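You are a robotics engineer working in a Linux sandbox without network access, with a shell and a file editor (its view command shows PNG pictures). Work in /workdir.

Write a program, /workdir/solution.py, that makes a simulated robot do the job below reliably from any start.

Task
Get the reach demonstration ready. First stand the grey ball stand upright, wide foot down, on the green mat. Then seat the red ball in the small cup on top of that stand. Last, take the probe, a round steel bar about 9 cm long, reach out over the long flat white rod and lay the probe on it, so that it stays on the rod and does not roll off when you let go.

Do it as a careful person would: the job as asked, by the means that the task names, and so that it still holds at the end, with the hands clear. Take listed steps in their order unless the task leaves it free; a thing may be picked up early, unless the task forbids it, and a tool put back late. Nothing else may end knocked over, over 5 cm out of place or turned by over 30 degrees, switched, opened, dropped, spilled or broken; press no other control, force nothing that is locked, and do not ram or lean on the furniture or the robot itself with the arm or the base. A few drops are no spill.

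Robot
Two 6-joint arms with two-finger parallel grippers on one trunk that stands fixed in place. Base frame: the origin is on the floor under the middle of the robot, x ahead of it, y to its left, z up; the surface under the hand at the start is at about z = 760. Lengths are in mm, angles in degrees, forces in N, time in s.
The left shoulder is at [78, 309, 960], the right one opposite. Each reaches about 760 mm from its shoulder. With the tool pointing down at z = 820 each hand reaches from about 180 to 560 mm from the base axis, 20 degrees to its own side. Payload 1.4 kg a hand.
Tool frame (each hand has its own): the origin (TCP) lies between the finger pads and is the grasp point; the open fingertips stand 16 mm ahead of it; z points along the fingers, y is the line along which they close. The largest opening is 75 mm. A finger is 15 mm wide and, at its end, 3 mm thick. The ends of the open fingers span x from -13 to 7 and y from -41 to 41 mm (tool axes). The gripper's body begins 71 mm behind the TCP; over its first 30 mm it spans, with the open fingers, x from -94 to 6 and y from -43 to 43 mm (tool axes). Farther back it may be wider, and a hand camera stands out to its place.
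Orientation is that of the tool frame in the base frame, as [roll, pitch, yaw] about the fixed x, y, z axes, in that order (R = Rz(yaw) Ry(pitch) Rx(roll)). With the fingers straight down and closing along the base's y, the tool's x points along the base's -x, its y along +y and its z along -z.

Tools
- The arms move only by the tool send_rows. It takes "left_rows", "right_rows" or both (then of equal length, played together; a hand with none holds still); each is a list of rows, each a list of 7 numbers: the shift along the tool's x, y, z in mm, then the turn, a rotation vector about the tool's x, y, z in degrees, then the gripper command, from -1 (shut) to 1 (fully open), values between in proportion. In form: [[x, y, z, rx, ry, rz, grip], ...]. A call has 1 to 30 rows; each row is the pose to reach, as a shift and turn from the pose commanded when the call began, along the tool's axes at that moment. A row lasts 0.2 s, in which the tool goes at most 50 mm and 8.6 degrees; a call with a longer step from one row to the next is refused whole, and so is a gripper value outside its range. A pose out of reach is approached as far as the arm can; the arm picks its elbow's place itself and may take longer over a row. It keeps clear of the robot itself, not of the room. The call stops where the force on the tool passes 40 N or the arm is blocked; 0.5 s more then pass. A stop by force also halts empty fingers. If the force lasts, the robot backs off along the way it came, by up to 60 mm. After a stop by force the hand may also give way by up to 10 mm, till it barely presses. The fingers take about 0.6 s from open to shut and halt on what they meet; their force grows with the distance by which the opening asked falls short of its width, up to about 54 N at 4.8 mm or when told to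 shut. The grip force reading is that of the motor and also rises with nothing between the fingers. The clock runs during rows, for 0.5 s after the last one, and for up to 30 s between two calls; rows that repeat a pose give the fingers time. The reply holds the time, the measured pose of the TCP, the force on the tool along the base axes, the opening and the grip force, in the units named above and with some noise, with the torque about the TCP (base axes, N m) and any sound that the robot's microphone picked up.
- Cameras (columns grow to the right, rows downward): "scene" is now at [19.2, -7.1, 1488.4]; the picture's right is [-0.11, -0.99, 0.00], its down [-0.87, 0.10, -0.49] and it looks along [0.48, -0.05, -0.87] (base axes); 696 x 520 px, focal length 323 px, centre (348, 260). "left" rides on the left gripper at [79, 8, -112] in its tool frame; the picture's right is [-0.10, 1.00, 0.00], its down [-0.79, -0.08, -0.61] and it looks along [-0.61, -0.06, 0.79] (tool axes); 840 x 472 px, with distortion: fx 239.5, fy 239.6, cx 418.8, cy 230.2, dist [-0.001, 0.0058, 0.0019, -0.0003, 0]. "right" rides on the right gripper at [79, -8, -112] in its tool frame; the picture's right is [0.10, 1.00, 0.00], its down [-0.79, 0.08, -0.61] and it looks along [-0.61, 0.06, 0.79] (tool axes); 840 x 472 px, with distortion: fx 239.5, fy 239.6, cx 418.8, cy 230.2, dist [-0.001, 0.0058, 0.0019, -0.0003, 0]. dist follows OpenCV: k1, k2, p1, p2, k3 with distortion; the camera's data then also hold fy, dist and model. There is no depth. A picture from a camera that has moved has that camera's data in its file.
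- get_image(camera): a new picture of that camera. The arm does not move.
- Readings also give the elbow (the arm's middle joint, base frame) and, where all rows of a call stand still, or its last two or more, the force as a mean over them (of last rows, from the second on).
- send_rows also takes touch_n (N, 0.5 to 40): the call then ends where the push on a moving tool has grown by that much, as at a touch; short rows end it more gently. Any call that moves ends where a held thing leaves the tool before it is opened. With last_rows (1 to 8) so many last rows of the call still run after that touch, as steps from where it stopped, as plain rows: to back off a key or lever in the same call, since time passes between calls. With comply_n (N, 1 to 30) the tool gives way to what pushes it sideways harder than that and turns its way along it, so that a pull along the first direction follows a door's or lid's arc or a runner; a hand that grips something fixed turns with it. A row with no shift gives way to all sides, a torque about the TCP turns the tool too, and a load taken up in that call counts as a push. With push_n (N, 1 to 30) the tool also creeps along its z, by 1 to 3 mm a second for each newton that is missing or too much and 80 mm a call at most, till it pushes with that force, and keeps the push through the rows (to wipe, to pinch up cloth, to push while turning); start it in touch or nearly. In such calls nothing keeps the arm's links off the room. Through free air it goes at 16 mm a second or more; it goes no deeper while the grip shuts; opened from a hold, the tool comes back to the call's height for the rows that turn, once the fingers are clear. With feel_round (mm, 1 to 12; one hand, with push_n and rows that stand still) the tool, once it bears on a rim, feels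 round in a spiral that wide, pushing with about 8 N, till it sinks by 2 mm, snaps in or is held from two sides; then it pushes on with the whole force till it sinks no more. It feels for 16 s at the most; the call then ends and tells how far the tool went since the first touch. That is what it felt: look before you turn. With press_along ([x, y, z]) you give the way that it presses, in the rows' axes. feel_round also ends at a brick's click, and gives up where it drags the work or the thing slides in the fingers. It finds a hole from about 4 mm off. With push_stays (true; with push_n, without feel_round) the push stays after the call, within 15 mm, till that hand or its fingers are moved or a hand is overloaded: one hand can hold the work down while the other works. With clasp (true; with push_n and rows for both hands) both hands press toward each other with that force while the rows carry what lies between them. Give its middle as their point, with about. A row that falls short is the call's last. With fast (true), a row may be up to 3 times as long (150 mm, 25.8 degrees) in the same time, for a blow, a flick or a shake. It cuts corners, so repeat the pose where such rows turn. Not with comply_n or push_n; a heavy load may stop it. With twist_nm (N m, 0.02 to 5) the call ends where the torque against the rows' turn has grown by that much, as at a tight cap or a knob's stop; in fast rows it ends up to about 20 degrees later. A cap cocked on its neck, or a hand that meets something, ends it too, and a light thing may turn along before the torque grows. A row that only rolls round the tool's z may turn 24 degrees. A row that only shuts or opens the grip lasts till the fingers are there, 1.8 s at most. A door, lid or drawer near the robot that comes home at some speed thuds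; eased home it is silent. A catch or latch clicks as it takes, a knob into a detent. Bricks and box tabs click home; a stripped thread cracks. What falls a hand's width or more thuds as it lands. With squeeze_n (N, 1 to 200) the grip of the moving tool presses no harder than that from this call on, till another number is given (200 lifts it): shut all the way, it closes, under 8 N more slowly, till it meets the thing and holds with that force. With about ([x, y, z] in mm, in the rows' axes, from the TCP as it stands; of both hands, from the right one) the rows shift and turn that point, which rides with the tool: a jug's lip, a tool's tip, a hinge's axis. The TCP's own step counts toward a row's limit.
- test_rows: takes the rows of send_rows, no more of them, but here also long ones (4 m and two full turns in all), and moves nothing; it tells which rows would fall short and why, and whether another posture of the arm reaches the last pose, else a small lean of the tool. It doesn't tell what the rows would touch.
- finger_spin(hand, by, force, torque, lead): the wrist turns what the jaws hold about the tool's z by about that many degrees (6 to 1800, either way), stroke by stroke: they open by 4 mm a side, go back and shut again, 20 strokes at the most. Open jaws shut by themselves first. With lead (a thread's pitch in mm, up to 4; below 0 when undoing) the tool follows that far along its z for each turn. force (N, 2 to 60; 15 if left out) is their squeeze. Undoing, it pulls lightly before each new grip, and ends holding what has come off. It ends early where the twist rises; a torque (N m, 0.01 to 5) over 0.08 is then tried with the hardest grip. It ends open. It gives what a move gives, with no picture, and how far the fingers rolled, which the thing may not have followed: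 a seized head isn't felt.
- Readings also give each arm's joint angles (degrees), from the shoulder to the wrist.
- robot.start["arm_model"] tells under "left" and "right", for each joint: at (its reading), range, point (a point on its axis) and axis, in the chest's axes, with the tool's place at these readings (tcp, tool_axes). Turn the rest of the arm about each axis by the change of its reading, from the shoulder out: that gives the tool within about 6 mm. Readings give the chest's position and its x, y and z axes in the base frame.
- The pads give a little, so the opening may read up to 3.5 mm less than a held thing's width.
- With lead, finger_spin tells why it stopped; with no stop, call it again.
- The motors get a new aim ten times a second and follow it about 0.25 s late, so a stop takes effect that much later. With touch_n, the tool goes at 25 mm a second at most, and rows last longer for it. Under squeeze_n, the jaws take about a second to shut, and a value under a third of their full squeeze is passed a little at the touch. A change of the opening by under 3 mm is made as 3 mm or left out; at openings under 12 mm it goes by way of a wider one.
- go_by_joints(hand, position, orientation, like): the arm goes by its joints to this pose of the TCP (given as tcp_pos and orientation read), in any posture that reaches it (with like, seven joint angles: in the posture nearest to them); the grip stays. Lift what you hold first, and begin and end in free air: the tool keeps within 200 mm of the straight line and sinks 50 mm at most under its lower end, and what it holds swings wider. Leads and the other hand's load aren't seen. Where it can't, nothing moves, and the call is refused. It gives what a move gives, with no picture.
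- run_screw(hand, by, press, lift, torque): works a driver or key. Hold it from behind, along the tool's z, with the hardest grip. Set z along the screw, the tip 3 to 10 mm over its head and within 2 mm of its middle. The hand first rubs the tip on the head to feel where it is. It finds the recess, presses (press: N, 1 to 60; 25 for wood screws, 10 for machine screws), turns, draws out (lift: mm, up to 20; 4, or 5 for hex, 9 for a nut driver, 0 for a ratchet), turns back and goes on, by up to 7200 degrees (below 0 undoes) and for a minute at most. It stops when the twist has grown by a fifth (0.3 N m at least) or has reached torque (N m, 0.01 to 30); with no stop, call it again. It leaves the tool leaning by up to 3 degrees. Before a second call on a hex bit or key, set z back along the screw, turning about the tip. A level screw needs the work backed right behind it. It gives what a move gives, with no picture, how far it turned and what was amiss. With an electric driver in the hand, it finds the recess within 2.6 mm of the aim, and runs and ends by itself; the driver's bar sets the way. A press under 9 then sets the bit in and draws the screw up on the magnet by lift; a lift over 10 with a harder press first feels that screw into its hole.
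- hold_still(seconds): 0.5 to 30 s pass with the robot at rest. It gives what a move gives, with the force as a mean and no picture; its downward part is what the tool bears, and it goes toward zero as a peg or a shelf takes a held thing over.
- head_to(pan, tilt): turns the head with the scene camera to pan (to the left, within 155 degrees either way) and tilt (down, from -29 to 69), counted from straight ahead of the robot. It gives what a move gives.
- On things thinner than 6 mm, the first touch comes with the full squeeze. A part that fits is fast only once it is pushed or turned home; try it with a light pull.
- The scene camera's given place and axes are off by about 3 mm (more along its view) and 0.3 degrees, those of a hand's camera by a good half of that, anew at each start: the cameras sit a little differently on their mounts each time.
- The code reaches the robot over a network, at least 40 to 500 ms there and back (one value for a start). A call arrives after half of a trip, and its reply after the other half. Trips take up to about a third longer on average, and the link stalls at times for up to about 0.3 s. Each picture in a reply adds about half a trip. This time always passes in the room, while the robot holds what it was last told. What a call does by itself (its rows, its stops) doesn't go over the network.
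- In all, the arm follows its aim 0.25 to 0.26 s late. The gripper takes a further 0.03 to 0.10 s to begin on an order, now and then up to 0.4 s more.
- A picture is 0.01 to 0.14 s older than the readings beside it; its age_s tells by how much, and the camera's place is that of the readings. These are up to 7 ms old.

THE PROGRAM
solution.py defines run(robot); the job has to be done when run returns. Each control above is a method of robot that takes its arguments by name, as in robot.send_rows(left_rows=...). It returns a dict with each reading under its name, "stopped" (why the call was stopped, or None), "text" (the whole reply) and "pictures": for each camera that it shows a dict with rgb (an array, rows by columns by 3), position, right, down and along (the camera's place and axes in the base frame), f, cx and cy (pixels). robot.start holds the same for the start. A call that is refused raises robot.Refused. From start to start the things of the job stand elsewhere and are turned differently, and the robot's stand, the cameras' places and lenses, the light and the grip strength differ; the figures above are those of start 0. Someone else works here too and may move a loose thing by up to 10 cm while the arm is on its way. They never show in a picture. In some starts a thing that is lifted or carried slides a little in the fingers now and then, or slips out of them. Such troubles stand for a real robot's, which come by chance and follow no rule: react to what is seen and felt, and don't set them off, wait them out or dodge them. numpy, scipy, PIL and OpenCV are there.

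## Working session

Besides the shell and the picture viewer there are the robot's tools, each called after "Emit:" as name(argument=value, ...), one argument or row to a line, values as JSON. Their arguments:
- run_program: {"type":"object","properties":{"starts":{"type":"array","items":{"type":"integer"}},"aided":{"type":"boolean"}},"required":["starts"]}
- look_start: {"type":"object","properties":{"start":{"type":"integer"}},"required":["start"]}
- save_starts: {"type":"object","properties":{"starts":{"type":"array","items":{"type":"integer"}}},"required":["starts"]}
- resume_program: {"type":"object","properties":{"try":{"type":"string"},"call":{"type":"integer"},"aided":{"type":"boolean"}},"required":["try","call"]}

Start 0 reads:
time: 0.0
left_tcp_pos: [277.3, 440.6, 1003.1]
left_orientation: [179.4, 0.0, -179.9]
left_wrist_force: [-0.6, -0.5, -0.1]
left_ft_torque: [0.0, 0.03, -0.02]
left_width: 75.1
left_gripper_force: 0.1
left_joint angles: [-28.0, 5.2, 0.0, 93.8, 80.6, 90.6, -27.9]
left_elbow: [99.0, 321.0, 1222.9]
right_tcp_pos: [283.5, -176.1, 1012.0]
right_orientation: [179.7, 0.0, 179.8]
right_wrist_force: [-0.6, 0.2, 0.1]
right_ft_torque: [0.0, -0.03, -0.01]
right_width: 75.1
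right_gripper_force: 0.1
right_joint angles: [24.6, 5.2, 0.0, 91.9, 82.8, 89.7, 24.8]
right_elbow: [100.0, -282.0, 1223.1]
chest position: [-0.0, 0.0, 960.2]
chest axes: [[1.0, -0.0002, 0.0], [0.0002, 1.0, 0.0], [0.0, 0.0, 1.0]]
head pan, tilt: [-6.2, 61.0]
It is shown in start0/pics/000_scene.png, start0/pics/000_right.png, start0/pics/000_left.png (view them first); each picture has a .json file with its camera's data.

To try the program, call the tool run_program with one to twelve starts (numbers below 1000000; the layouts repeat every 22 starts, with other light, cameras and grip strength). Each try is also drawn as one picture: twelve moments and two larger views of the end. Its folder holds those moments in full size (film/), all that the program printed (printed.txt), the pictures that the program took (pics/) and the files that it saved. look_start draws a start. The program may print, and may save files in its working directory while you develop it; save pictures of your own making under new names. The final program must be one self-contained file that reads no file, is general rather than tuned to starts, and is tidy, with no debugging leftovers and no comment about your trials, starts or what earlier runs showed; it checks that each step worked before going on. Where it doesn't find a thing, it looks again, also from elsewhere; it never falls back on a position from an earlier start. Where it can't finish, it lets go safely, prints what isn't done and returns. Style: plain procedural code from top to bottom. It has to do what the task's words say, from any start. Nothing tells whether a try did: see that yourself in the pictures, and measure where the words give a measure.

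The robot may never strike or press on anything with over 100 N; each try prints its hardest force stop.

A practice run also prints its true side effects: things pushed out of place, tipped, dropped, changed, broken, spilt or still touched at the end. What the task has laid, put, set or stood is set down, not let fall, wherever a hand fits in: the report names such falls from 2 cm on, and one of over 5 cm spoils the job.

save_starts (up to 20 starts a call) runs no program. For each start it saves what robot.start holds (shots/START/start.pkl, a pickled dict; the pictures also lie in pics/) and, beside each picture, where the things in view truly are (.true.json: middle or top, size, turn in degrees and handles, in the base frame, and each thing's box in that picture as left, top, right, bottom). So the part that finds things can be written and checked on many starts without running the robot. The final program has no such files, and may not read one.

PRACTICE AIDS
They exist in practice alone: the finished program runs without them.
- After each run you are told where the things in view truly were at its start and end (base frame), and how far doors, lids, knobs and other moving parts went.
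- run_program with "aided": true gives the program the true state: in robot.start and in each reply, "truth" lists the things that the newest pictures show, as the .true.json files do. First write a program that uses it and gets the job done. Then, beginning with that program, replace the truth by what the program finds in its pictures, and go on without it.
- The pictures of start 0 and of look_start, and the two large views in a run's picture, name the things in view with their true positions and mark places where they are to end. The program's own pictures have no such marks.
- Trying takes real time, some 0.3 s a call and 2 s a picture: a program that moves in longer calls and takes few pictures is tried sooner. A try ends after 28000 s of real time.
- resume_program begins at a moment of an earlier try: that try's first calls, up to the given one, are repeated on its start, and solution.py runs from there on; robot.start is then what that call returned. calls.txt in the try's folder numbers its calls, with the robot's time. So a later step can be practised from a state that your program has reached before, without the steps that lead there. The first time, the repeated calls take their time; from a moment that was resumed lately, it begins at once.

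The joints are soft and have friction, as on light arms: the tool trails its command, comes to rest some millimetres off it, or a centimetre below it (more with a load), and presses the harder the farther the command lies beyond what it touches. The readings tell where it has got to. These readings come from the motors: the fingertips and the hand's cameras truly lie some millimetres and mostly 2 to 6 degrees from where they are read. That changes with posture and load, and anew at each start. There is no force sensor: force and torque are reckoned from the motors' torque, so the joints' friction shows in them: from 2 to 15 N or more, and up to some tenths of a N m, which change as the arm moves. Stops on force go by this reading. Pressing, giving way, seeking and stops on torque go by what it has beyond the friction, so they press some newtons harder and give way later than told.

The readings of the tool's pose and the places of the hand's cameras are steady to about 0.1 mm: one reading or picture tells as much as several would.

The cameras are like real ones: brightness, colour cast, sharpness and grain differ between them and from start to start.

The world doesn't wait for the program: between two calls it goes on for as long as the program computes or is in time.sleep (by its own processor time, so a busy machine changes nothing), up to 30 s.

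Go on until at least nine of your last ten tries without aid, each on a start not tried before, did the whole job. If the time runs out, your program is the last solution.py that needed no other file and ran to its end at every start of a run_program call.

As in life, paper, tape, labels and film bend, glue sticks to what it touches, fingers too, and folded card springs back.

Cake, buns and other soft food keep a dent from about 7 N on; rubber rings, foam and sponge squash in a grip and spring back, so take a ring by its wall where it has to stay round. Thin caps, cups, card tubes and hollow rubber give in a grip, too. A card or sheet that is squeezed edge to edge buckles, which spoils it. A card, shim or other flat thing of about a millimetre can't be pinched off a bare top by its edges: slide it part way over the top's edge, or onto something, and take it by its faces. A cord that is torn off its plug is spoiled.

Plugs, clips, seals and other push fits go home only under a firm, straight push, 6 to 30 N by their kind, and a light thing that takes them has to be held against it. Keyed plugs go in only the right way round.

```bash
cd /workdir; ls -laR . | head -50; cat start0/pics/*.json; nproc; free -g; python3 -V
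```

```text
.:
total 16
drwxr-xr-x  4 agent agent 4096 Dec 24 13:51 .
drwxr-xr-x 22 root  root  4096 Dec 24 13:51 ..
drwxr-xr-x  2 agent agent 4096 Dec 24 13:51 pics
drwxr-xr-x  3 agent agent 4096 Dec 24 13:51 start0

./pics:
total 8
drwxr-xr-x 2 agent agent 4096 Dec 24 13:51 .
drwxr-xr-x 4 agent agent 4096 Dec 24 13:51 ..

./start0:
total 12
drwxr-xr-x 3 agent agent 4096 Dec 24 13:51 .
drwxr-xr-x 4 agent agent 4096 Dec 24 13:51 ..
drwxr-xr-x 2 agent agent 4096 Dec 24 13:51 pics

./start0/pics:
total 1496
drwxr-xr-x 2 agent agent   4096 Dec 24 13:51 .
drwxr-xr-x 3 agent agent   4096 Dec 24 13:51 ..
-rw-r--r-- 1 agent agent    273 Jan  1  1970 000_left.json
-rw-r--r-- 1 agent agent 480932 Jan  1  1970 000_left.png
-rw-r--r-- 1 agent agent    274 Jan  1  1970 000_right.json
-rw-r--r-- 1 agent agent 449688 Jan  1  1970 000_right.png
-rw-r--r-- 1 agent agent    195 Jan  1  1970 000_scene.json
-rw-r--r-- 1 agent agent 574339 Jan  1  1970 000_scene.png
{"position": [198.8, 447.1, 1114.9], "right": [0.0946, 0.9954, 0.0107], "down": [0.7882, -0.0814, 0.61], "along": [0.6081, -0.0492, -0.7923], "f": 239.5, "cx": 418.8, "cy": 230.2, "fy": 239.6, "dist": [-0.001, 0.0058, 0.0019, -0.0003, 0], "model": "radial", "age_s": 0.034}{"position": [204.1, -183.9, 1124.8], "right": [-0.0953, 0.9954, 0.0055], "down": [0.7884, 0.0722, 0.611], "along": [0.6077, 0.0627, -0.7916], "f": 239.5, "cx": 418.8, "cy": 230.2, "fy": 239.6, "dist": [-0.001, 0.0058, 0.0019, -0.0003, 0], "model": "radial", "age_s": 0.023}{"position": [19.2, -7.1, 1488.4], "right": [-0.1089, -0.9941, 0.0], "down": [-0.8691, 0.0952, -0.4853], "along": [0.4825, -0.0529, -0.8743], "f": 323.1, "cx": 348.0, "cy": 260.0, "age_s": 0.032}2
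               total        used        free      shared  buff/cache   available
Mem:               3           0           3           0           0           3
Swap:              0           0           0
Python 3.13.15
```

View /workdir/start0/pics/000_scene.png

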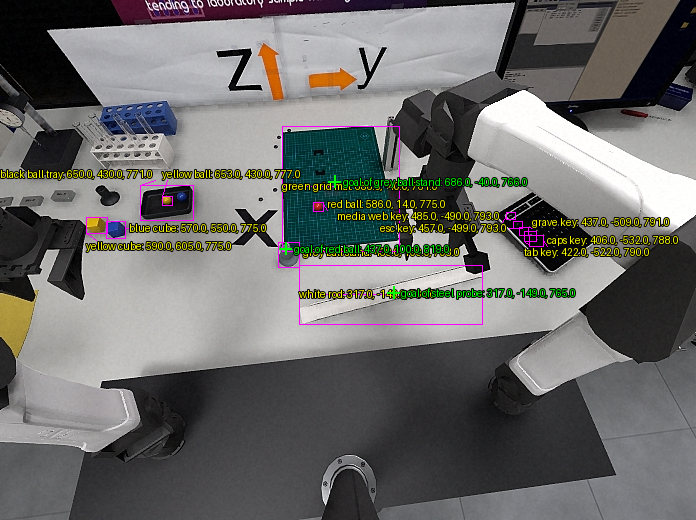

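View /workdir/start0/pics/000_right.png

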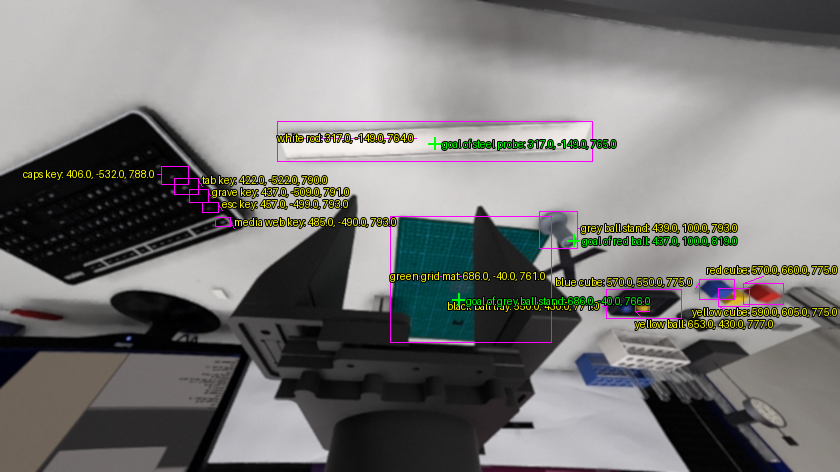

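View /workdir/start0/pics/000_left.png

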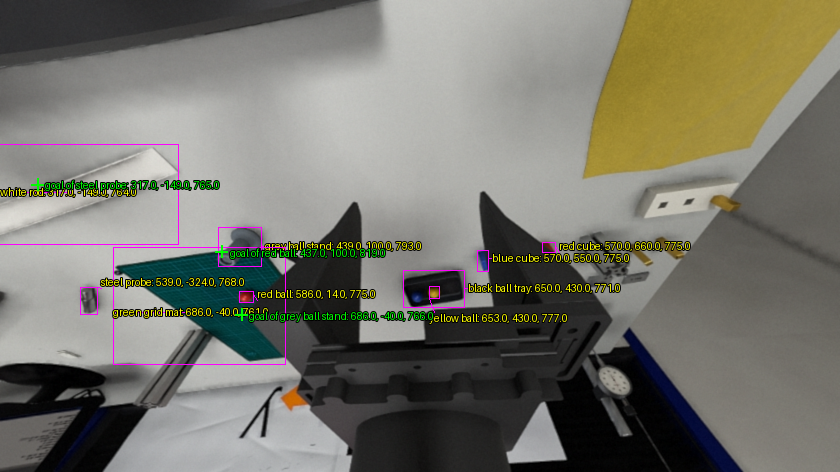

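Emit:
save_starts(
  starts=[0,1,2,3,4,5,6,7,8,9,10,11,12,13,14,15,16,17,18,19],
)

```text
shots/0: start.pkl, pics/000_scene.true.json, pics/000_right.true.json, pics/000_left.true.json
shots/1: start.pkl, pics/000_scene.true.json, pics/000_right.true.json, pics/000_left.true.json
shots/2: start.pkl, pics/000_scene.true.json, pics/000_right.true.json, pics/000_left.true.json
shots/3: start.pkl, pics/000_scene.true.json, pics/000_right.true.json, pics/000_left.true.json
shots/4: start.pkl, pics/000_scene.true.json, pics/000_right.true.json, pics/000_left.true.json
shots/5: start.pkl, pics/000_scene.true.json, pics/000_right.true.json, pics/000_left.true.json
shots/6: start.pkl, pics/000_scene.true.json, pics/000_right.true.json, pics/000_left.true.json
shots/7: start.pkl, pics/000_scene.true.json, pics/000_right.true.json, pics/000_left.true.json
shots/8: start.pkl, pics/000_scene.true.json, pics/000_right.true.json, pics/000_left.true.json
shots/9: start.pkl, pics/000_scene.true.json, pics/000_right.true.json, pics/000_left.true.json
shots/10: start.pkl, pics/000_scene.true.json, pics/000_right.true.json, pics/000_left.true.json
shots/11: start.pkl, pics/000_scene.true.json, pics/000_right.true.json, pics/000_left.true.json
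shots/12: start.pkl, pics/000_scene.true.json, pics/000_right.true.json, pics/000_left.true.json
shots/13: start.pkl, pics/000_scene.true.json, pics/000_right.true.json, pics/000_left.true.json
shots/14: start.pkl, pics/000_scene.true.json, pics/000_right.true.json, pics/000_left.true.json
shots/15: start.pkl, pics/000_scene.true.json, pics/000_right.true.json, pics/000_left.true.json
shots/16: start.pkl, pics/000_scene.true.json, pics/000_right.true.json, pics/000_left.true.json
shots/17: start.pkl, pics/000_scene.true.json, pics/000_right.true.json, pics/000_left.true.json
shots/18: start.pkl, pics/000_scene.true.json, pics/000_right.true.json, pics/000_left.true.json
shots/19: start.pkl, pics/000_scene.true.json, pics/000_right.true.json, pics/000_left.true.json
```

Emit:
look_start(
  start=1,
)

```text
time: 0.0
left_tcp_pos: [303.1, 137.1, 978.6]
left_orientation: [-179.6, 0.0, 179.9]
left_wrist_force: [0.0, 0.2, -1.0]
left_ft_torque: [-0.02, 0.01, -0.01]
left_width: 74.9
left_gripper_force: 0.2
left_joint angles: [29.3, 12.4, 0.0, 91.0, 76.3, 89.6, 29.2]
left_elbow: [127.0, 262.0, 1217.9]
right_tcp_pos: [308.9, -125.9, 979.1]
right_orientation: [179.4, 0.2, -180.0]
right_wrist_force: [-0.3, 0.2, 0.4]
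right_ft_torque: [0.0, 0.0, 0.0]
right_width: 74.9
right_gripper_force: 0.1
right_joint angles: [30.6, 14.6, 0.0, 88.3, 76.7, 89.6, 30.5]
right_elbow: [134.1, -255.9, 1216.1]
chest position: [0.2, 0.1, 960.0]
chest axes: [[1.0, -0.0002, 0.0], [0.0002, 1.0, 0.0], [0.0, 0.0, 1.0]]
head pan, tilt: [-20.3, 56.4]
pictures: runs/002_start1/pics/000_scene.png, runs/002_start1/pics/000_right.png, runs/002_start1/pics/000_left.png
```

```bash
cd /workdir; ls shots/0 shots/0/pics; cat shots/0/pics/000_scene.true.json; echo; python3 -c "
import pickle
d=pickle.load(open('shots/0/start.pkl','rb'))
for k,v in d.items():
    if k=='pictures':
        for c,p in v.items(): print(c,{a:(b if a!='rgb' else b.shape) for a,b in p.items()})
    else: print(k,':',v)
"
```

```text
shots/0:
pics
start.pkl

shots/0/pics:
000_left.json
000_left.png
000_left.true.json
000_right.json
000_right.png
000_right.true.json
000_scene.json
000_scene.png
000_scene.true.json
{"time_s": 0.0, "things": [{"name": "grey ball stand", "centre": [439.0, 100.0, 793.0], "size": [52.0, 52.0, 62.0], "yaw": -90.0, "tilt": 4, "foot_top_z": [760.0, 825.0], "box": [278, 242, 299, 267]}, {"name": "green grid mat", "centre": [686.0, -40.0, 761.0], "size": [302.0, 450.0, 3.0], "yaw": -90.0, "tilt": 0, "foot_top_z": [760.0, 763.0], "box": [282, 126, 399, 251]}, {"name": "red ball", "centre": [586.0, 14.0, 775.0], "size": [25.0, 25.0, 25.0], "yaw": -124.0, "tilt": 0, "foot_top_z": [763.0, 788.0], "box": [313, 202, 323, 211]}, {"name": "ball stand cup", "top": [437.0, 100.0, 819.0], "size": [18.0, 18.0], "yaw": -90.0}, {"name": "steel probe", "centre": [539.0, -324.0, 768.0], "size": [88.0, 16.0, 16.0], "yaw": -43.0, "tilt": 0, "foot_top_z": [760.0, 776.0]}, {"name": "white rod", "centre": [317.0, -149.0, 764.0], "size": [454.0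, 40.0, 8.0], "yaw": 99.0, "tilt": 0, "foot_top_z": [760.0, 768.0], "box": [299, 265, 482, 324]}, {"name": "blue cube", "centre": [570.0, 550.0, 775.0], "size": [30.0, 30.0, 30.0], "yaw": -79.0, "tilt": 0, "foot_top_z": [760.0, 790.0], "box": [106, 221, 125, 238]}, {"name": "yellow cube", "centre": [590.0, 605.0, 775.0], "size": [30.0, 30.0, 30.0], "yaw": -88.0, "tilt": 0, "foot_top_z": [760.0, 790.0], "box": [86, 217, 107, 233]}, {"name": "esc key", "centre": [457.0, -499.0, 793.0], "handles": [[456.0, -499.0, 796.0]], "moves": "slides", "axis": [0.07, 0.04, -1.0], "now": -0.0, "shut_open": [0.0, 3.0], "box": [513, 221, 522, 228]}, {"name": "grave key", "centre": [437.0, -509.0, 791.0], "handles": [[437.0, -509.0, 794.0]], "moves": "slides", "axis": [0.07, 0.04, -1.0], "now": -0.0, "shut_open": [0.0, 3.0], "box": [519, 227, 528, 235]}, {"name": "red cube", "centre": [570.0, 660.0, 775.0], "size": [30.0, 30.0, 30.0], "yaw": -97.0, "tilt": 0, "foot_top_z": [760.0, 790.0]}, {"name": "media web key", "centre": [485.0, -490.0, 793.0], "handles": [[485.0, -490.0, 794.0]], "moves": "slides", "axis": [0.07, 0.04, -1.0], "now": -0.0, "shut_open": [0.0, 1.0], "box": [506, 212, 515, 219]}, {"name": "tab key", "centre": [422.0, -522.0, 790.0], "handles": [[422.0, -522.0, 793.0]], "moves": "slides", "axis": [0.07, 0.04, -1.0], "now": -0.0, "shut_open": [0.0, 3.0], "box": [524, 231, 536, 241]}, {"name": "caps key", "centre": [406.0, -532.0, 788.0], "handles": [[406.0, -533.0, 791.0]], "moves": "slides", "axis": [0.07, 0.04, -1.0], "now": -0.0, "shut_open": [0.0, 3.0], "box": [529, 235, 543, 246]}, {"name": "yellow ball", "centre": [653.0, 430.0, 777.0], "size": [25.0, 25.0, 25.0], "yaw": -90.0, "tilt": 0, "foot_top_z": [764.0, 789.0], "box": [162, 196, 172, 205]}, {"name": "black ball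 tray", "centre": [650.0, 430.0, 771.0], "size": [130.0, 90.0, 22.0], "yaw": -86.0, "tilt": 0, "foot_top_z": [760.0, 782.0], "box": [140, 185, 193, 220]}]}
stopped : None
text : time: 0.0
left_tcp_pos: [277.3, 440.6, 1003.1]
left_orientation: [179.4, 0.0, -179.9]
left_wrist_force: [-0.6, -0.5, -0.1]
left_ft_torque: [0.0, 0.03, -0.02]
left_width: 75.1
left_gripper_force: 0.1
left_joint angles: [-28.0, 5.2, 0.0, 93.8, 80.6, 90.6, -27.9]
left_elbow: [99.0, 321.0, 1222.9]
right_tcp_pos: [283.5, -176.1, 1012.0]
right_orientation: [179.7, 0.0, 179.8]
right_wrist_force: [-0.6, 0.2, 0.1]
right_ft_torque: [0.0, -0.03, -0.01]
right_width: 75.1
right_gripper_force: 0.1
right_joint angles: [24.6, 5.2, 0.0, 91.9, 82.8, 89.7, 24.8]
right_elbow: [100.0, -282.0, 1223.1]
chest position: [-0.0, 0.0, 960.2]
chest axes: [[1.0, -0.0002, 0.0], [0.0002, 1.0, 0.0], [0.0, 0.0, 1.0]]
head pan, tilt: [-6.2, 61.0]
time : 0.0
left_tcp_pos : [277.3, 440.6, 1003.1]
left_orientation : [179.4, 0.0, -179.9]
left_wrist_force : [-0.6, -0.5, -0.1]
left_ft_torque : [0.0, 0.03, -0.02]
left_width : 75.1
left_gripper_force : 0.1
left_joint angles : [-28.0, 5.2, 0.0, 93.8, 80.6, 90.6, -27.9]
left_elbow : [99.0, 321.0, 1222.9]
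right_tcp_pos : [283.5, -176.1, 1012.0]
right_orientation : [179.7, 0.0, 179.8]
right_wrist_force : [-0.6, 0.2, 0.1]
right_ft_torque : [0.0, -0.03, -0.01]
right_width : 75.1
right_gripper_force : 0.1
right_joint angles : [24.6, 5.2, 0.0, 91.9, 82.8, 89.7, 24.8]
right_elbow : [100.0, -282.0, 1223.1]
chest position : [-0.0, 0.0, 960.2]
chest axes : [[1.0, -0.0002, 0.0], [0.0002, 1.0, 0.0], [0.0, 0.0, 1.0]]
head pan, tilt : [-6.2, 61.0]
scene {'position': array([  19.2,   -7.1, 1488.4]), 'right': array([-0.1089, -0.9941,  0.    ]), 'down': array([-0.8691,  0.0952, -0.4853]), 'along': array([ 0.4825, -0.0529, -0.8743]), 'f': 323.1, 'cx': 348.0, 'cy': 260.0, 'age_s': 0.032, 'rgb': (520, 696, 3)}
right {'position': array([ 204.1, -183.9, 1124.8]), 'right': array([-0.0953,  0.9954,  0.0055]), 'down': array([0.7884, 0.0722, 0.611 ]), 'along': array([ 0.6077,  0.0627, -0.7916]), 'f': 239.5, 'cx': 418.8, 'cy': 230.2, 'fy': 239.6, 'dist': array([-0.001 ,  0.0058,  0.0019, -0.0003,  0.    ]), 'model': 'radial', 'age_s': 0.023, 'rgb': (472, 840, 3)}
left {'position': array([ 198.8,  447.1, 1114.9]), 'right': array([0.0946, 0.9954, 0.0107]), 'down': array([ 0.7882, -0.0814,  0.61  ]), 'along': array([ 0.6081, -0.0492, -0.7923]), 'f': 239.5, 'cx': 418.8, 'cy': 230.2, 'fy': 239.6, 'dist': array([-0.001 ,  0.0058,  0.0019, -0.0003,  0.    ]), 'model': 'radial', 'age_s': 0.034, 'rgb': (472, 840, 3)}
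arm_model : {'left': {'at': [-28.01, 5.23, 0.0, 93.83, 80.65, 90.56, -27.86], 'range': [[-148.0, 173.0], [-88.0, 118.0], [0.0, 0.0], [2.0, 175.0], [-88.0, 88.0], [2.0, 178.0], [-118.0, 118.0]], 'point': [[60.0, 300.0, -40.9], [77.7, 309.4, 0.0], [77.7, 309.4, 0.0], [98.9, 320.7, 262.9], [320.9, 438.8, 283.6], [356.1, 457.5, 209.8], [321.2, 439.3, 174.3]], 'axis': [[0.0, 0.0, -1.0], [-0.4697, 0.8828, 0.0], [0.0, 0.0, 0.0], [-0.4697, 0.8828, 0.0], [-0.4697, 0.8828, 0.0], [0.8828, 0.4697, 0.0051], [0.0001, -0.011, 0.9999]], 'slides': [False, False, False, False, False, False, False], 'tcp': [277.2, 440.7, 43.3], 'tool_axes': [[-1.0, -0.0027, 0.0001], [-0.0027, 0.9999, 0.011], [-0.0001, 0.011, -0.9999]]}, 'right': {'at': [24.64, 5.15, 0.0, 91.91, 82.82, 89.7, 24.78], 'range': [[-148.0, 173.0], [-88.0, 118.0], [0.0, 0.0], [2.0, 175.0], [-88.0, 88.0], [2.0, 178.0], [-118.0, 118.0]], 'point': [[60.0, -300.0, -40.9], [78.2, -291.6, 0.0], [78.2, -291.6, 0.0], [99.7, -281.8, 262.9], [327.4, -177.3, 292.4], [363.5, -160.8, 218.4], [327.6, -177.1, 183.1]], 'axis': [[0.0, 0.0, 1.0], [-0.4169, 0.909, 0.0], [0.0, 0.0, 0.0], [-0.4169, 0.909, 0.0], [-0.4169, 0.909, 0.0], [-0.909, -0.4168, -0.0021], [-0.0003, 0.0056, -1.0]], 'slides': [False, False, False, False, False, False, False], 'tcp': [283.5, -176.2, 52.1], 'tool_axes': [[-1.0, 0.0025, 0.0003], [0.0025, 1.0, 0.0056], [-0.0003, 0.0056, -1.0]]}}
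```

View /workdir/runs/002_start1/pics/000_scene.png

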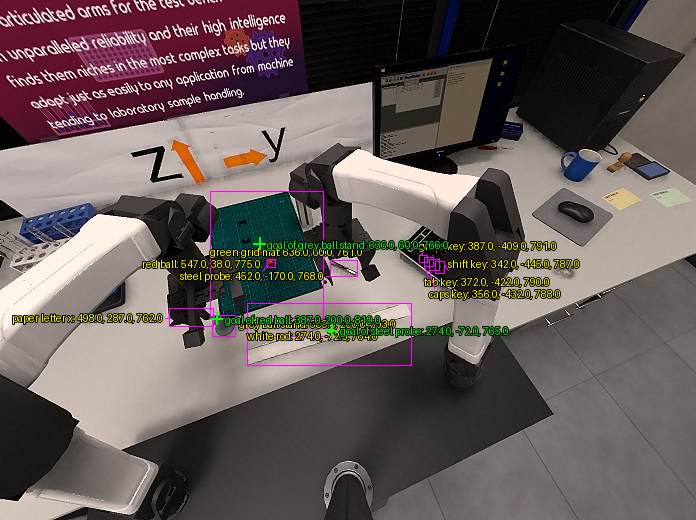

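```bash
cd /workdir; cat > tab.py <<'E'
import json,pickle,sys
names=["grey ball stand","ball stand cup","green grid mat","red ball","steel probe","white rod"]
import glob,os
for s in sorted(int(os.path.basename(p)) for p in glob.glob('shots/*')):
    T={}
    for c in ['scene','left','right']:
        for t in json.load(open(f'shots/{s}/pics/000_{c}.true.json'))['things']: T.setdefault(t['name'],t)
    d=pickle.load(open(f'shots/{s}/start.pkl','rb'))
    print('==',s,d['left_tcp_pos'],d['right_tcp_pos'],d['head pan, tilt'],d['chest position'])
    for n in names:
        t=T.get(n)
        if t: print('   ',n,t.get('centre',t.get('top')),t['size'],'yaw',t['yaw'],'tilt',t.get('tilt'),t.get('foot_top_z'))
        else: print('   ',n,'-')
E
python3 tab.py
```

```text
== 0 [277.3, 440.6, 1003.1] [283.5, -176.1, 1012.0] [-6.2, 61.0] [-0.0, 0.0, 960.2]
    grey ball stand [439.0, 100.0, 793.0] [52.0, 52.0, 62.0] yaw -90.0 tilt 4 [760.0, 825.0]
    ball stand cup [437.0, 100.0, 819.0] [18.0, 18.0] yaw -90.0 tilt None None
    green grid mat [686.0, -40.0, 761.0] [302.0, 450.0, 3.0] yaw -90.0 tilt 0 [760.0, 763.0]
    red ball [586.0, 14.0, 775.0] [25.0, 25.0, 25.0] yaw -124.0 tilt 0 [763.0, 788.0]
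    steel probe [539.0, -324.0, 768.0] [88.0, 16.0, 16.0] yaw -43.0 tilt 0 [760.0, 776.0]
    white rod [317.0, -149.0, 764.0] [454.0, 40.0, 8.0] yaw 99.0 tilt 0 [760.0, 768.0]
== 1 [303.1, 137.1, 978.6] [308.9, -125.9, 979.1] [-20.3, 56.4] [0.2, 0.1, 960.0]
    grey ball stand [389.0, 200.0, 793.0] [52.0, 52.0, 62.0] yaw -90.0 tilt 4 [760.0, 825.0]
    ball stand cup [387.0, 200.0, 819.0] [18.0, 18.0] yaw -90.0 tilt None None
    green grid mat [636.0, 60.0, 761.0] [302.0, 450.0, 3.0] yaw -90.0 tilt 0 [760.0, 763.0]
    red ball [547.0, 38.0, 775.0] [25.0, 25.0, 25.0] yaw 64.0 tilt 0 [763.0, 788.0]
    steel probe [452.0, -170.0, 768.0] [88.0, 16.0, 16.0] yaw 41.0 tilt 0 [760.0, 776.0]
    white rod [274.0, -72.0, 764.0] [454.0, 40.0, 8.0] yaw -93.0 tilt 0 [760.0, 768.0]
== 2 [271.9, 448.4, 1004.1] [310.9, -130.8, 981.8] [-27.2, 61.1] [-0.0, 0.0, 960.1]
    grey ball stand [439.0, 100.0, 793.0] [52.0, 52.0, 62.0] yaw -90.0 tilt 4 [760.0, 825.0]
    ball stand cup [437.0, 100.0, 819.0] [18.0, 18.0] yaw -90.0 tilt None None
    green grid mat [686.0, -40.0, 761.0] [302.0, 450.0, 3.0] yaw -90.0 tilt 0 [760.0, 763.0]
    red ball [591.0, 70.0, 775.0] [25.0, 25.0, 25.0] yaw -172.0 tilt 0 [763.0, 788.0]
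    steel probe [658.0, -302.0, 768.0] [88.0, 16.0, 16.0] yaw 60.0 tilt 0 [760.0, 776.0]
    white rod [307.0, -132.0, 764.0] [454.0, 40.0, 8.0] yaw -100.0 tilt 0 [760.0, 768.0]
== 3 [266.6, 455.7, 1004.6] [339.7, -199.3, 978.3] [-19.3, 57.5] [0.1, 0.2, 960.0]
    grey ball stand [439.0, 150.0, 793.0] [52.0, 52.0, 62.0] yaw -90.0 tilt 4 [760.0, 825.0]
    ball stand cup [437.0, 150.0, 819.0] [18.0, 18.0] yaw -90.0 tilt None None
    green grid mat [686.0, 10.0, 761.0] [302.0, 450.0, 3.0] yaw -90.0 tilt 0 [760.0, 763.0]
    red ball [566.0, -56.0, 775.0] [25.0, 25.0, 25.0] yaw -89.0 tilt 0 [763.0, 788.0]
    steel probe [495.0, -187.0, 768.0] [88.0, 16.0, 16.0] yaw -161.0 tilt 0 [760.0, 776.0]
    white rod [264.0, -149.0, 764.0] [454.0, 40.0, 8.0] yaw -85.0 tilt 0 [760.0, 768.0]
== 4 [304.4, 133.1, 978.8] [297.1, -150.3, 978.2] [10.1, 64.9] [-0.1, 0.2, 960.1]
    grey ball stand [389.0, 150.0, 793.0] [52.0, 52.0, 62.0] yaw -90.0 tilt 4 [760.0, 825.0]
    ball stand cup [387.0, 150.0, 819.0] [18.0, 18.0] yaw -90.0 tilt None None
    green grid mat [636.0, 10.0, 761.0] [302.0, 450.0, 3.0] yaw -90.0 tilt 0 [760.0, 763.0]
    red ball [444.0, -5.0, 775.0] [25.0, 25.0, 25.0] yaw 84.0 tilt 0 [763.0, 788.0]
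    steel probe [572.0, -315.0, 768.0] [88.0, 16.0, 16.0] yaw 168.0 tilt 0 [760.0, 776.0]
    white rod [235.0, -3.0, 764.0] [454.0, 40.0, 8.0] yaw -104.0 tilt 0 [760.0, 768.0]
== 5 [265.6, 454.4, 976.1] [296.2, -154.7, 978.0] [-17.9, 67.3] [0.1, 0.0, 960.0]
    grey ball stand [389.0, 150.0, 793.0] [52.0, 52.0, 62.0] yaw -90.0 tilt 4 [760.0, 825.0]
    ball stand cup [387.0, 150.0, 819.0] [18.0, 18.0] yaw -90.0 tilt None None
    green grid mat [636.0, 10.0, 761.0] [302.0, 450.0, 3.0] yaw -90.0 tilt 0 [760.0, 763.0]
    red ball [510.0, -9.0, 775.0] [25.0, 25.0, 25.0] yaw 76.0 tilt 0 [763.0, 788.0]
    steel probe [565.0, -261.0, 768.0] [88.0, 16.0, 16.0] yaw 125.0 tilt 0 [760.0, 776.0]
    white rod [293.0, -118.0, 764.0] [454.0, 40.0, 8.0] yaw 88.0 tilt 0 [760.0, 768.0]
== 6 [265.0, 464.7, 976.2] [317.1, -106.3, 978.7] [3.0, 67.8] [-0.1, -0.1, 960.0]
    grey ball stand [389.0, 150.0, 793.0] [52.0, 52.0, 62.0] yaw -90.0 tilt 4 [760.0, 825.0]
    ball stand cup [387.0, 150.0, 819.0] [18.0, 18.0] yaw -90.0 tilt None None
    green grid mat [636.0, 10.0, 761.0] [302.0, 450.0, 3.0] yaw -90.0 tilt 0 [760.0, 763.0]
    red ball [566.0, 70.0, 775.0] [25.0, 25.0, 25.0] yaw -64.0 tilt 0 [763.0, 788.0]
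    steel probe [600.0, -300.0, 768.0] [88.0, 16.0, 16.0] yaw 1.0 tilt 0 [760.0, 776.0]
    white rod [284.0, -86.0, 764.0] [454.0, 40.0, 8.0] yaw -87.0 tilt 0 [760.0, 768.0]
== 7 [318.2, 305.5, 1027.1] [273.2, -4.2, 979.0] [25.0, 65.3] [0.0, 0.0, 960.0]
    grey ball stand [439.0, 300.0, 793.0] [52.0, 52.0, 62.0] yaw -90.0 tilt 4 [760.0, 825.0]
    ball stand cup [437.0, 300.0, 819.0] [18.0, 18.0] yaw -90.0 tilt None None
    green grid mat [686.0, 160.0, 761.0] [302.0, 450.0, 3.0] yaw -90.0 tilt 0 [760.0, 763.0]
    red ball [606.0, 274.0, 775.0] [25.0, 25.0, 25.0] yaw -133.0 tilt 0 [763.0, 788.0]
    steel probe [534.0, -49.0, 768.0] [88.0, 16.0, 16.0] yaw 116.0 tilt 0 [760.0, 776.0]
    white rod [352.0, 118.0, 764.0] [454.0, 40.0, 8.0] yaw 93.0 tilt 0 [760.0, 768.0]
== 8 [188.3, 519.5, 982.0] [272.0, -1.7, 979.3] [13.1, 65.6] [0.1, 0.2, 960.0]
    grey ball stand [389.0, 300.0, 793.0] [52.0, 52.0, 62.0] yaw -90.0 tilt 4 [760.0, 825.0]
    ball stand cup [387.0, 300.0, 819.0] [18.0, 18.0] yaw -90.0 tilt None None
    green grid mat [636.0, 160.0, 761.0] [302.0, 450.0, 3.0] yaw -90.0 tilt 0 [760.0, 763.0]
    red ball [451.0, 226.0, 775.0] [25.0, 25.0, 25.0] yaw 36.0 tilt 0 [763.0, 788.0]
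    steel probe [556.0, -83.0, 768.0] [88.0, 16.0, 16.0] yaw 109.0 tilt 0 [760.0, 776.0]
    white rod [303.0, 133.0, 764.0] [454.0, 40.0, 8.0] yaw 84.0 tilt 0 [760.0, 768.0]
== 9 [284.8, 430.4, 974.9] [340.0, -199.3, 978.4] [-39.0, 67.7] [0.2, 0.1, 960.1]
    grey ball stand [387.0, 49.0, 793.0] [52.0, 52.0, 62.0] yaw 179.0 tilt 4 [760.0, 825.0]
    ball stand cup [385.0, 49.0, 819.0] [18.0, 18.0] yaw 179.0 tilt None None
    green grid mat [636.0, -40.0, 761.0] [302.0, 450.0, 3.0] yaw -90.0 tilt 0 [760.0, 763.0]
    red ball [571.0, -19.0, 775.0] [25.0, 25.0, 25.0] yaw 123.0 tilt 0 [763.0, 788.0]
    steel probe [598.0, -273.0, 768.0] [88.0, 16.0, 16.0] yaw -150.0 tilt 0 [760.0, 776.0]
    white rod [271.0, -202.0, 764.0] [454.0, 40.0, 8.0] yaw -98.0 tilt 0 [760.0, 768.0]
== 10 [306.8, 128.3, 978.9] [261.5, -78.5, 978.0] [-7.8, 54.6] [0.1, -0.1, 959.9]
    grey ball stand [389.0, 200.0, 793.0] [52.0, 52.0, 62.0] yaw -90.0 tilt 4 [760.0, 825.0]
    ball stand cup [387.0, 200.0, 819.0] [18.0, 18.0] yaw -90.0 tilt None None
    green grid mat [636.0, 60.0, 761.0] [302.0, 450.0, 3.0] yaw -90.0 tilt 0 [760.0, 763.0]
    red ball [547.0, 8.0, 775.0] [25.0, 25.0, 25.0] yaw 127.0 tilt 0 [763.0, 788.0]
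    steel probe [488.0, -207.0, 768.0] [88.0, 16.0, 16.0] yaw 156.0 tilt 0 [760.0, 776.0]
    white rod [292.0, -39.0, 764.0] [454.0, 40.0, 8.0] yaw 96.0 tilt 0 [760.0, 768.0]
== 11 [329.9, 214.8, 978.2] [313.9, -115.3, 978.5] [-9.9, 68.8] [-0.1, 0.1, 960.1]
    grey ball stand [389.0, 200.0, 793.0] [52.0, 52.0, 62.0] yaw -90.0 tilt 4 [760.0, 825.0]
    ball stand cup [387.0, 200.0, 819.0] [18.0, 18.0] yaw -90.0 tilt None None
    green grid mat [636.0, 60.0, 761.0] [302.0, 450.0, 3.0] yaw -90.0 tilt 0 [760.0, 763.0]
    red ball [575.0, 126.0, 775.0] [25.0, 25.0, 25.0] yaw -98.0 tilt 0 [763.0, 788.0]
    steel probe [585.0, -193.0, 768.0] [88.0, 16.0, 16.0] yaw -170.0 tilt 0 [760.0, 776.0]
    white rod [348.0, -106.0, 764.0] [454.0, 40.0, 8.0] yaw -95.0 tilt 0 [760.0, 768.0]
== 12 [263.5, 458.4, 1005.3] [301.1, -140.8, 1000.7] [-24.2, 58.1] [0.0, -0.0, 959.9]
    grey ball stand [389.0, 150.0, 793.0] [52.0, 52.0, 62.0] yaw -90.0 tilt 4 [760.0, 825.0]
    ball stand cup [387.0, 150.0, 819.0] [18.0, 18.0] yaw -90.0 tilt None None
    green grid mat [636.0, 10.0, 761.0] [302.0, 450.0, 3.0] yaw -90.0 tilt 0 [760.0, 763.0]
    red ball [465.0, -57.0, 775.0] [25.0, 25.0, 25.0] yaw 30.0 tilt 0 [763.0, 788.0]
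    steel probe [509.0, -212.0, 768.0] [88.0, 16.0, 16.0] yaw 170.0 tilt 0 [760.0, 776.0]
    white rod [270.0, -76.0, 764.0] [454.0, 40.0, 8.0] yaw 106.0 tilt 0 [760.0, 768.0]
== 13 [323.0, 226.4, 1003.1] [258.7, -90.6, 1012.7] [-5.4, 62.4] [-0.1, 0.0, 960.1]
    grey ball stand [439.0, 200.0, 793.0] [52.0, 52.0, 62.0] yaw -90.0 tilt 4 [760.0, 825.0]
    ball stand cup [437.0, 200.0, 819.0] [18.0, 18.0] yaw -90.0 tilt None None
    green grid mat [686.0, 60.0, 761.0] [302.0, 450.0, 3.0] yaw -90.0 tilt 0 [760.0, 763.0]
    red ball [613.0, 148.0, 775.0] [25.0, 25.0, 25.0] yaw -119.0 tilt 0 [763.0, 788.0]
    steel probe [422.0, -298.0, 768.0] [88.0, 16.0, 16.0] yaw 147.0 tilt 0 [760.0, 776.0]
    white rod [295.0, 19.0, 764.0] [454.0, 40.0, 8.0] yaw 91.0 tilt 0 [760.0, 768.0]
== 14 [330.5, 216.5, 979.0] [253.8, -97.8, 1005.6] [3.2, 66.8] [0.0, -0.2, 960.0]
    grey ball stand [389.0, 150.0, 793.0] [52.0, 52.0, 62.0] yaw -90.0 tilt 4 [760.0, 825.0]
    ball stand cup [387.0, 150.0, 819.0] [18.0, 18.0] yaw -90.0 tilt None None
    green grid mat [636.0, 10.0, 761.0] [302.0, 450.0, 3.0] yaw -90.0 tilt 0 [760.0, 763.0]
    red ball [449.0, 132.0, 775.0] [25.0, 25.0, 25.0] yaw -56.0 tilt 0 [763.0, 788.0]
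    steel probe [414.0, -189.0, 768.0] [88.0, 16.0, 16.0] yaw -165.0 tilt 0 [760.0, 776.0]
    white rod [281.0, 3.0, 764.0] [454.0, 40.0, 8.0] yaw -96.0 tilt 0 [760.0, 768.0]
== 15 [319.9, 234.0, 978.1] [270.7, -9.5, 978.7] [0.8, 68.8] [0.0, -0.1, 960.1]
    grey ball stand [389.0, 300.0, 793.0] [52.0, 52.0, 62.0] yaw -90.0 tilt 4 [760.0, 825.0]
    ball stand cup [387.0, 300.0, 819.0] [18.0, 18.0] yaw -90.0 tilt None None
    green grid mat [636.0, 160.0, 761.0] [302.0, 450.0, 3.0] yaw -90.0 tilt 0 [760.0, 763.0]
    red ball [449.0, 159.0, 775.0] [25.0, 25.0, 25.0] yaw -10.0 tilt 0 [763.0, 788.0]
    steel probe [600.0, -173.0, 768.0] [88.0, 16.0, 16.0] yaw 91.0 tilt 0 [760.0, 776.0]
    white rod [251.0, 107.0, 764.0] [454.0, 40.0, 8.0] yaw 86.0 tilt 0 [760.0, 768.0]
== 16 [283.4, 426.4, 977.4] [342.4, -195.3, 978.7] [-24.9, 60.7] [-0.0, -0.1, 960.0]
    grey ball stand [439.0, 100.0, 793.0] [52.0, 52.0, 62.0] yaw -90.0 tilt 4 [760.0, 825.0]
    ball stand cup [437.0, 100.0, 819.0] [18.0, 18.0] yaw -90.0 tilt None None
    green grid mat [686.0, -40.0, 761.0] [302.0, 450.0, 3.0] yaw -90.0 tilt 0 [760.0, 763.0]
    red ball [483.0, -100.0, 775.0] [25.0, 25.0, 25.0] yaw -45.0 tilt 0 [763.0, 788.0]
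    steel probe [650.0, -365.0, 768.0] [88.0, 16.0, 16.0] yaw -173.0 tilt 0 [760.0, 776.0]
    white rod [367.0, -199.0, 764.0] [454.0, 40.0, 8.0] yaw 84.0 tilt 0 [760.0, 768.0]
== 17 [268.4, 375.5, 977.9] [271.5, 5.6, 979.1] [39.3, 66.2] [-0.1, -0.1, 960.1]
    grey ball stand [240.0, 452.0, 793.0] [52.0, 52.0, 62.0] yaw -45.0 tilt 4 [760.0, 825.0]
    ball stand cup [238.0, 450.0, 819.0] [18.0, 18.0] yaw -45.0 tilt None None
    green grid mat [513.0, 528.0, 761.0] [302.0, 450.0, 3.0] yaw -45.0 tilt 0 [760.0, 763.0]
    red ball [435.0, 432.0, 775.0] [25.0, 25.0, 25.0] yaw -11.0 tilt 0 [763.0, 788.0]
    steel probe [621.0, 255.0, 768.0] [88.0, 16.0, 16.0] yaw -4.0 tilt 0 [760.0, 776.0]
    white rod [322.0, 244.0, 764.0] [454.0, 40.0, 8.0] yaw -49.0 tilt 0 [760.0, 768.0]
== 18 [260.6, 468.9, 978.0] [302.5, -139.5, 978.5] [1.8, 53.0] [0.1, 0.0, 960.0]
    grey ball stand [439.0, 150.0, 793.0] [52.0, 52.0, 62.0] yaw -90.0 tilt 4 [760.0, 825.0]
    ball stand cup [437.0, 150.0, 819.0] [18.0, 18.0] yaw -90.0 tilt None None
    green grid mat [686.0, 10.0, 761.0] [302.0, 450.0, 3.0] yaw -90.0 tilt 0 [760.0, 763.0]
    red ball [582.0, 104.0, 775.0] [25.0, 25.0, 25.0] yaw -164.0 tilt 0 [763.0, 788.0]
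    steel probe [630.0, -252.0, 768.0] [88.0, 16.0, 16.0] yaw 74.0 tilt 0 [760.0, 776.0]
    white rod [380.0, -100.0, 764.0] [454.0, 40.0, 8.0] yaw -90.0 tilt 0 [760.0, 768.0]
== 19 [331.7, 390.1, 978.3] [270.7, 34.5, 978.1] [33.0, 66.0] [-0.0, -0.1, 959.9]
    grey ball stand [204.0, 487.0, 793.0] [52.0, 52.0, 62.0] yaw -45.0 tilt 4 [760.0, 825.0]
    ball stand cup -
    green grid mat [478.0, 563.0, 761.0] [302.0, 450.0, 3.0] yaw -45.0 tilt 0 [760.0, 763.0]
    red ball [310.0, 507.0, 775.0] [25.0, 25.0, 25.0] yaw 70.0 tilt 0 [763.0, 788.0]
    steel probe [530.0, 177.0, 768.0] [88.0, 16.0, 16.0] yaw -16.0 tilt 0 [760.0, 776.0]
    white rod [331.0, 222.0, 764.0] [454.0, 40.0, 8.0] yaw 124.0 tilt 0 [760.0, 768.0]
```

```bash
cd /workdir; python3 -c "
import pickle,numpy as np
from PIL import Image
for k in range(2):
  W=Image.new('RGB',(696*3,520*3))
  for i in range(9):
    d=pickle.load(open(f'shots/{k*9+i}/start.pkl','rb'))
    W.paste(Image.fromarray(d['pictures']['scene']['rgb']),((i%3)*696,(i//3)*520))
  W.save(f'/tmp/m{k}.png')
"
```

```text
(no output)
```

View /tmp/m0.png

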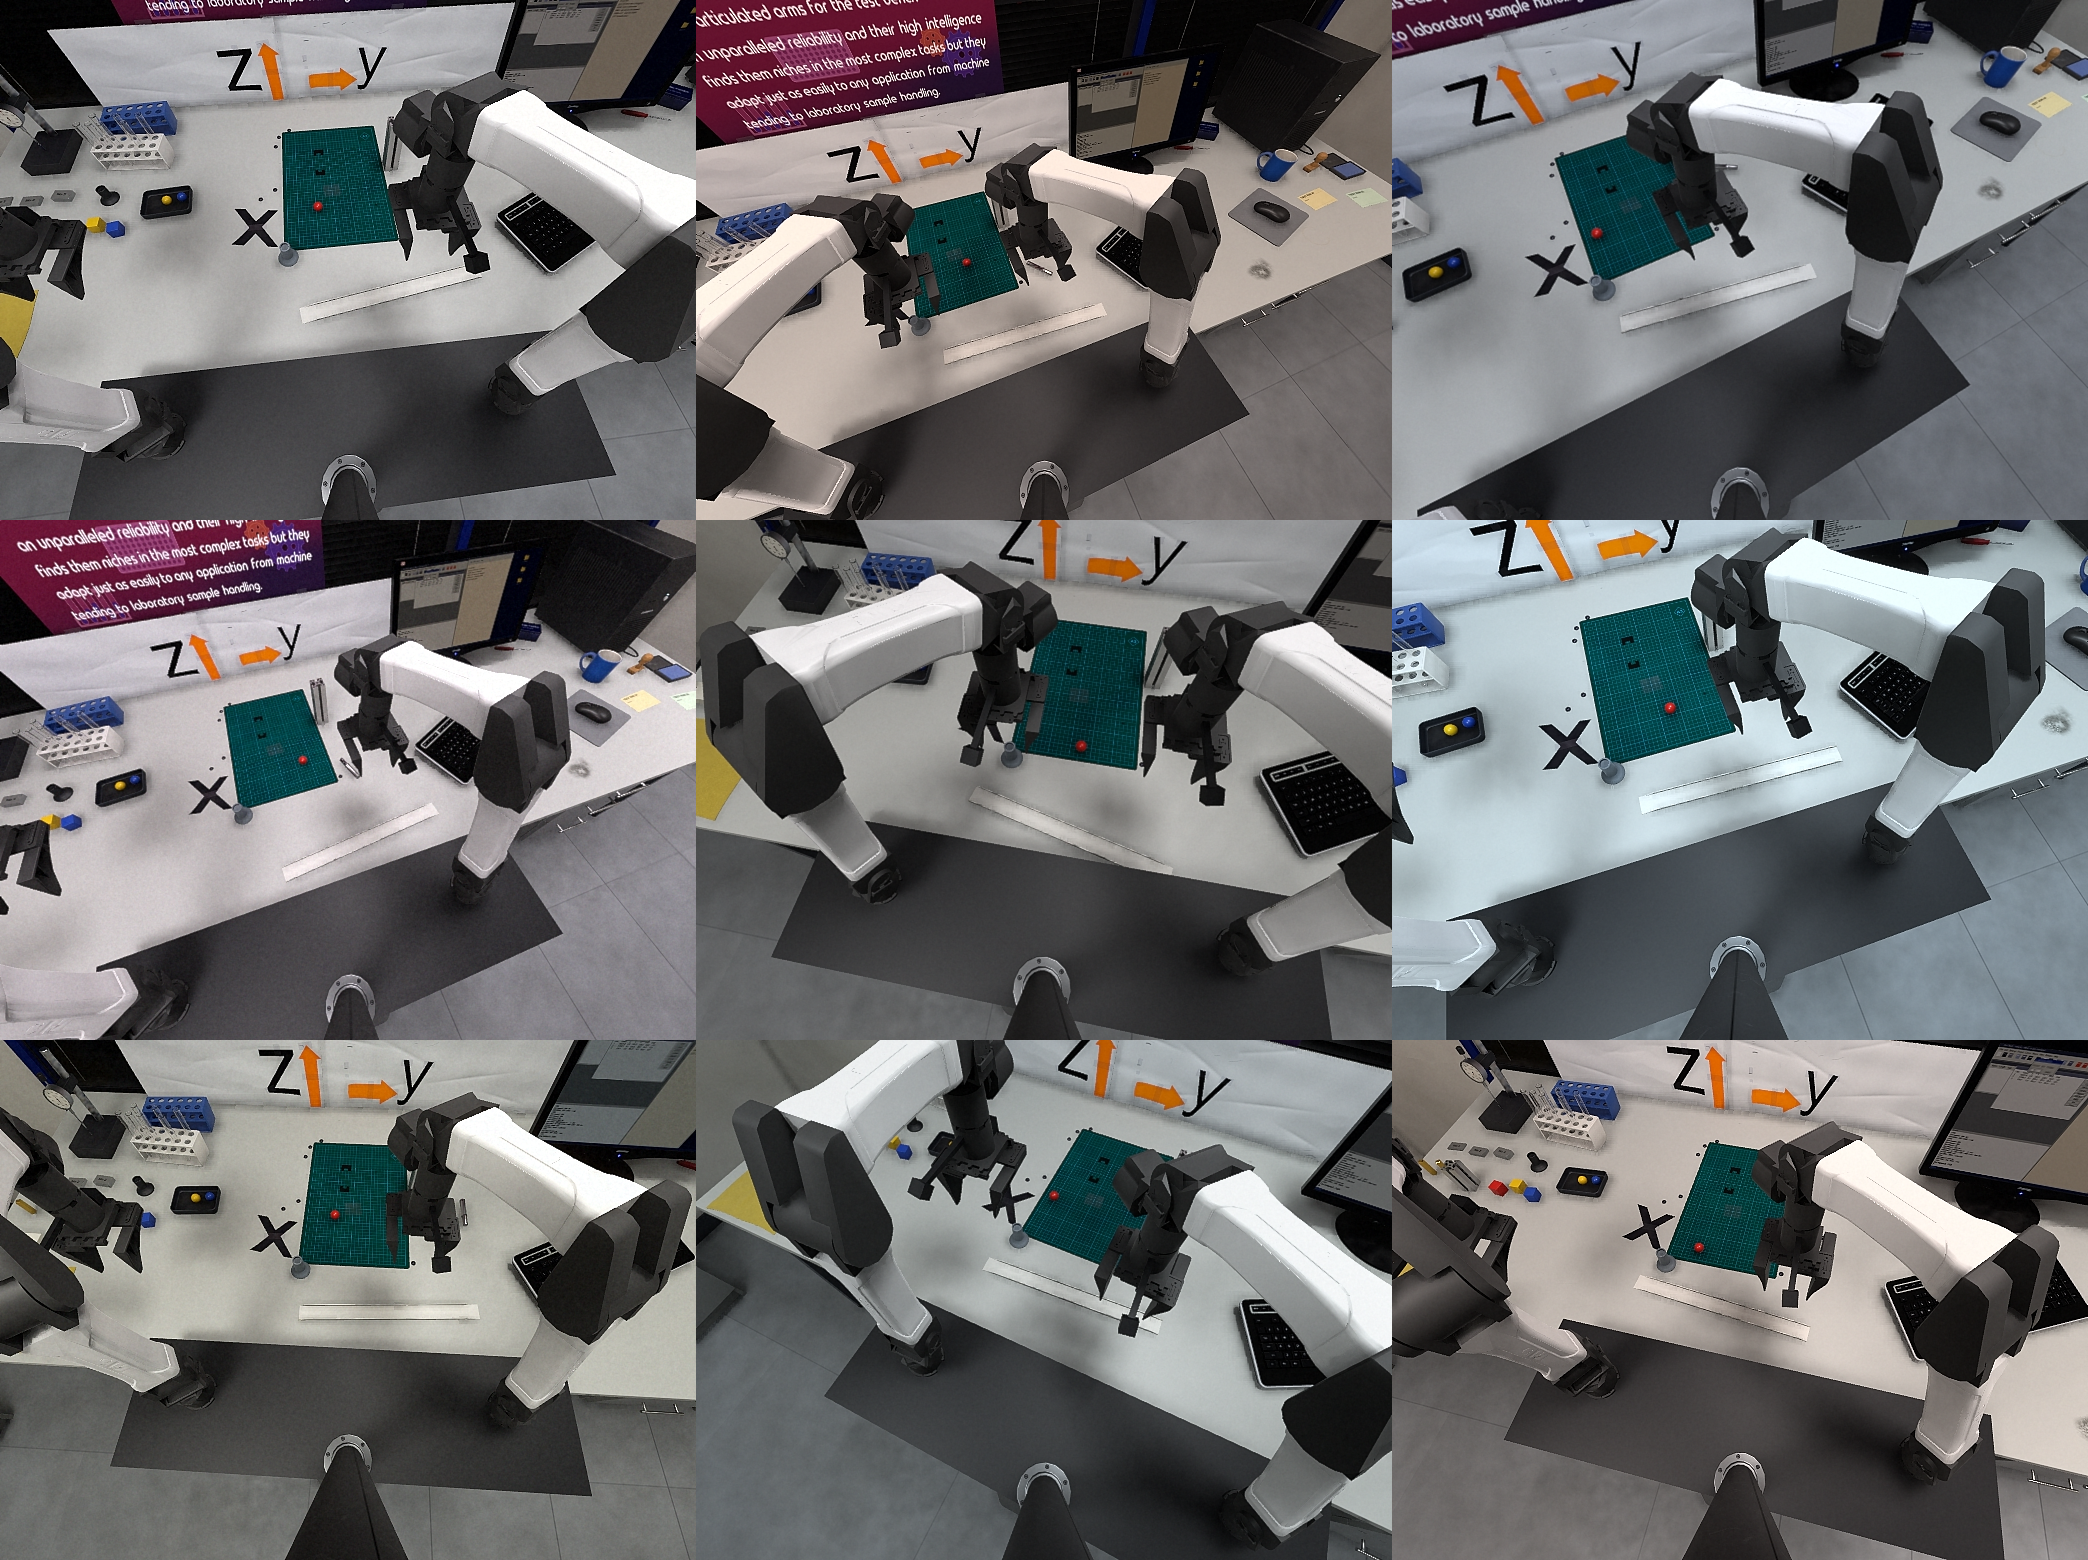

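Emit:
save_starts(
  starts=[20,21],
)

```text
shots/20: start.pkl, pics/000_scene.true.json, pics/000_right.true.json, pics/000_left.true.json
shots/21: start.pkl, pics/000_scene.true.json, pics/000_right.true.json, pics/000_left.true.json
```

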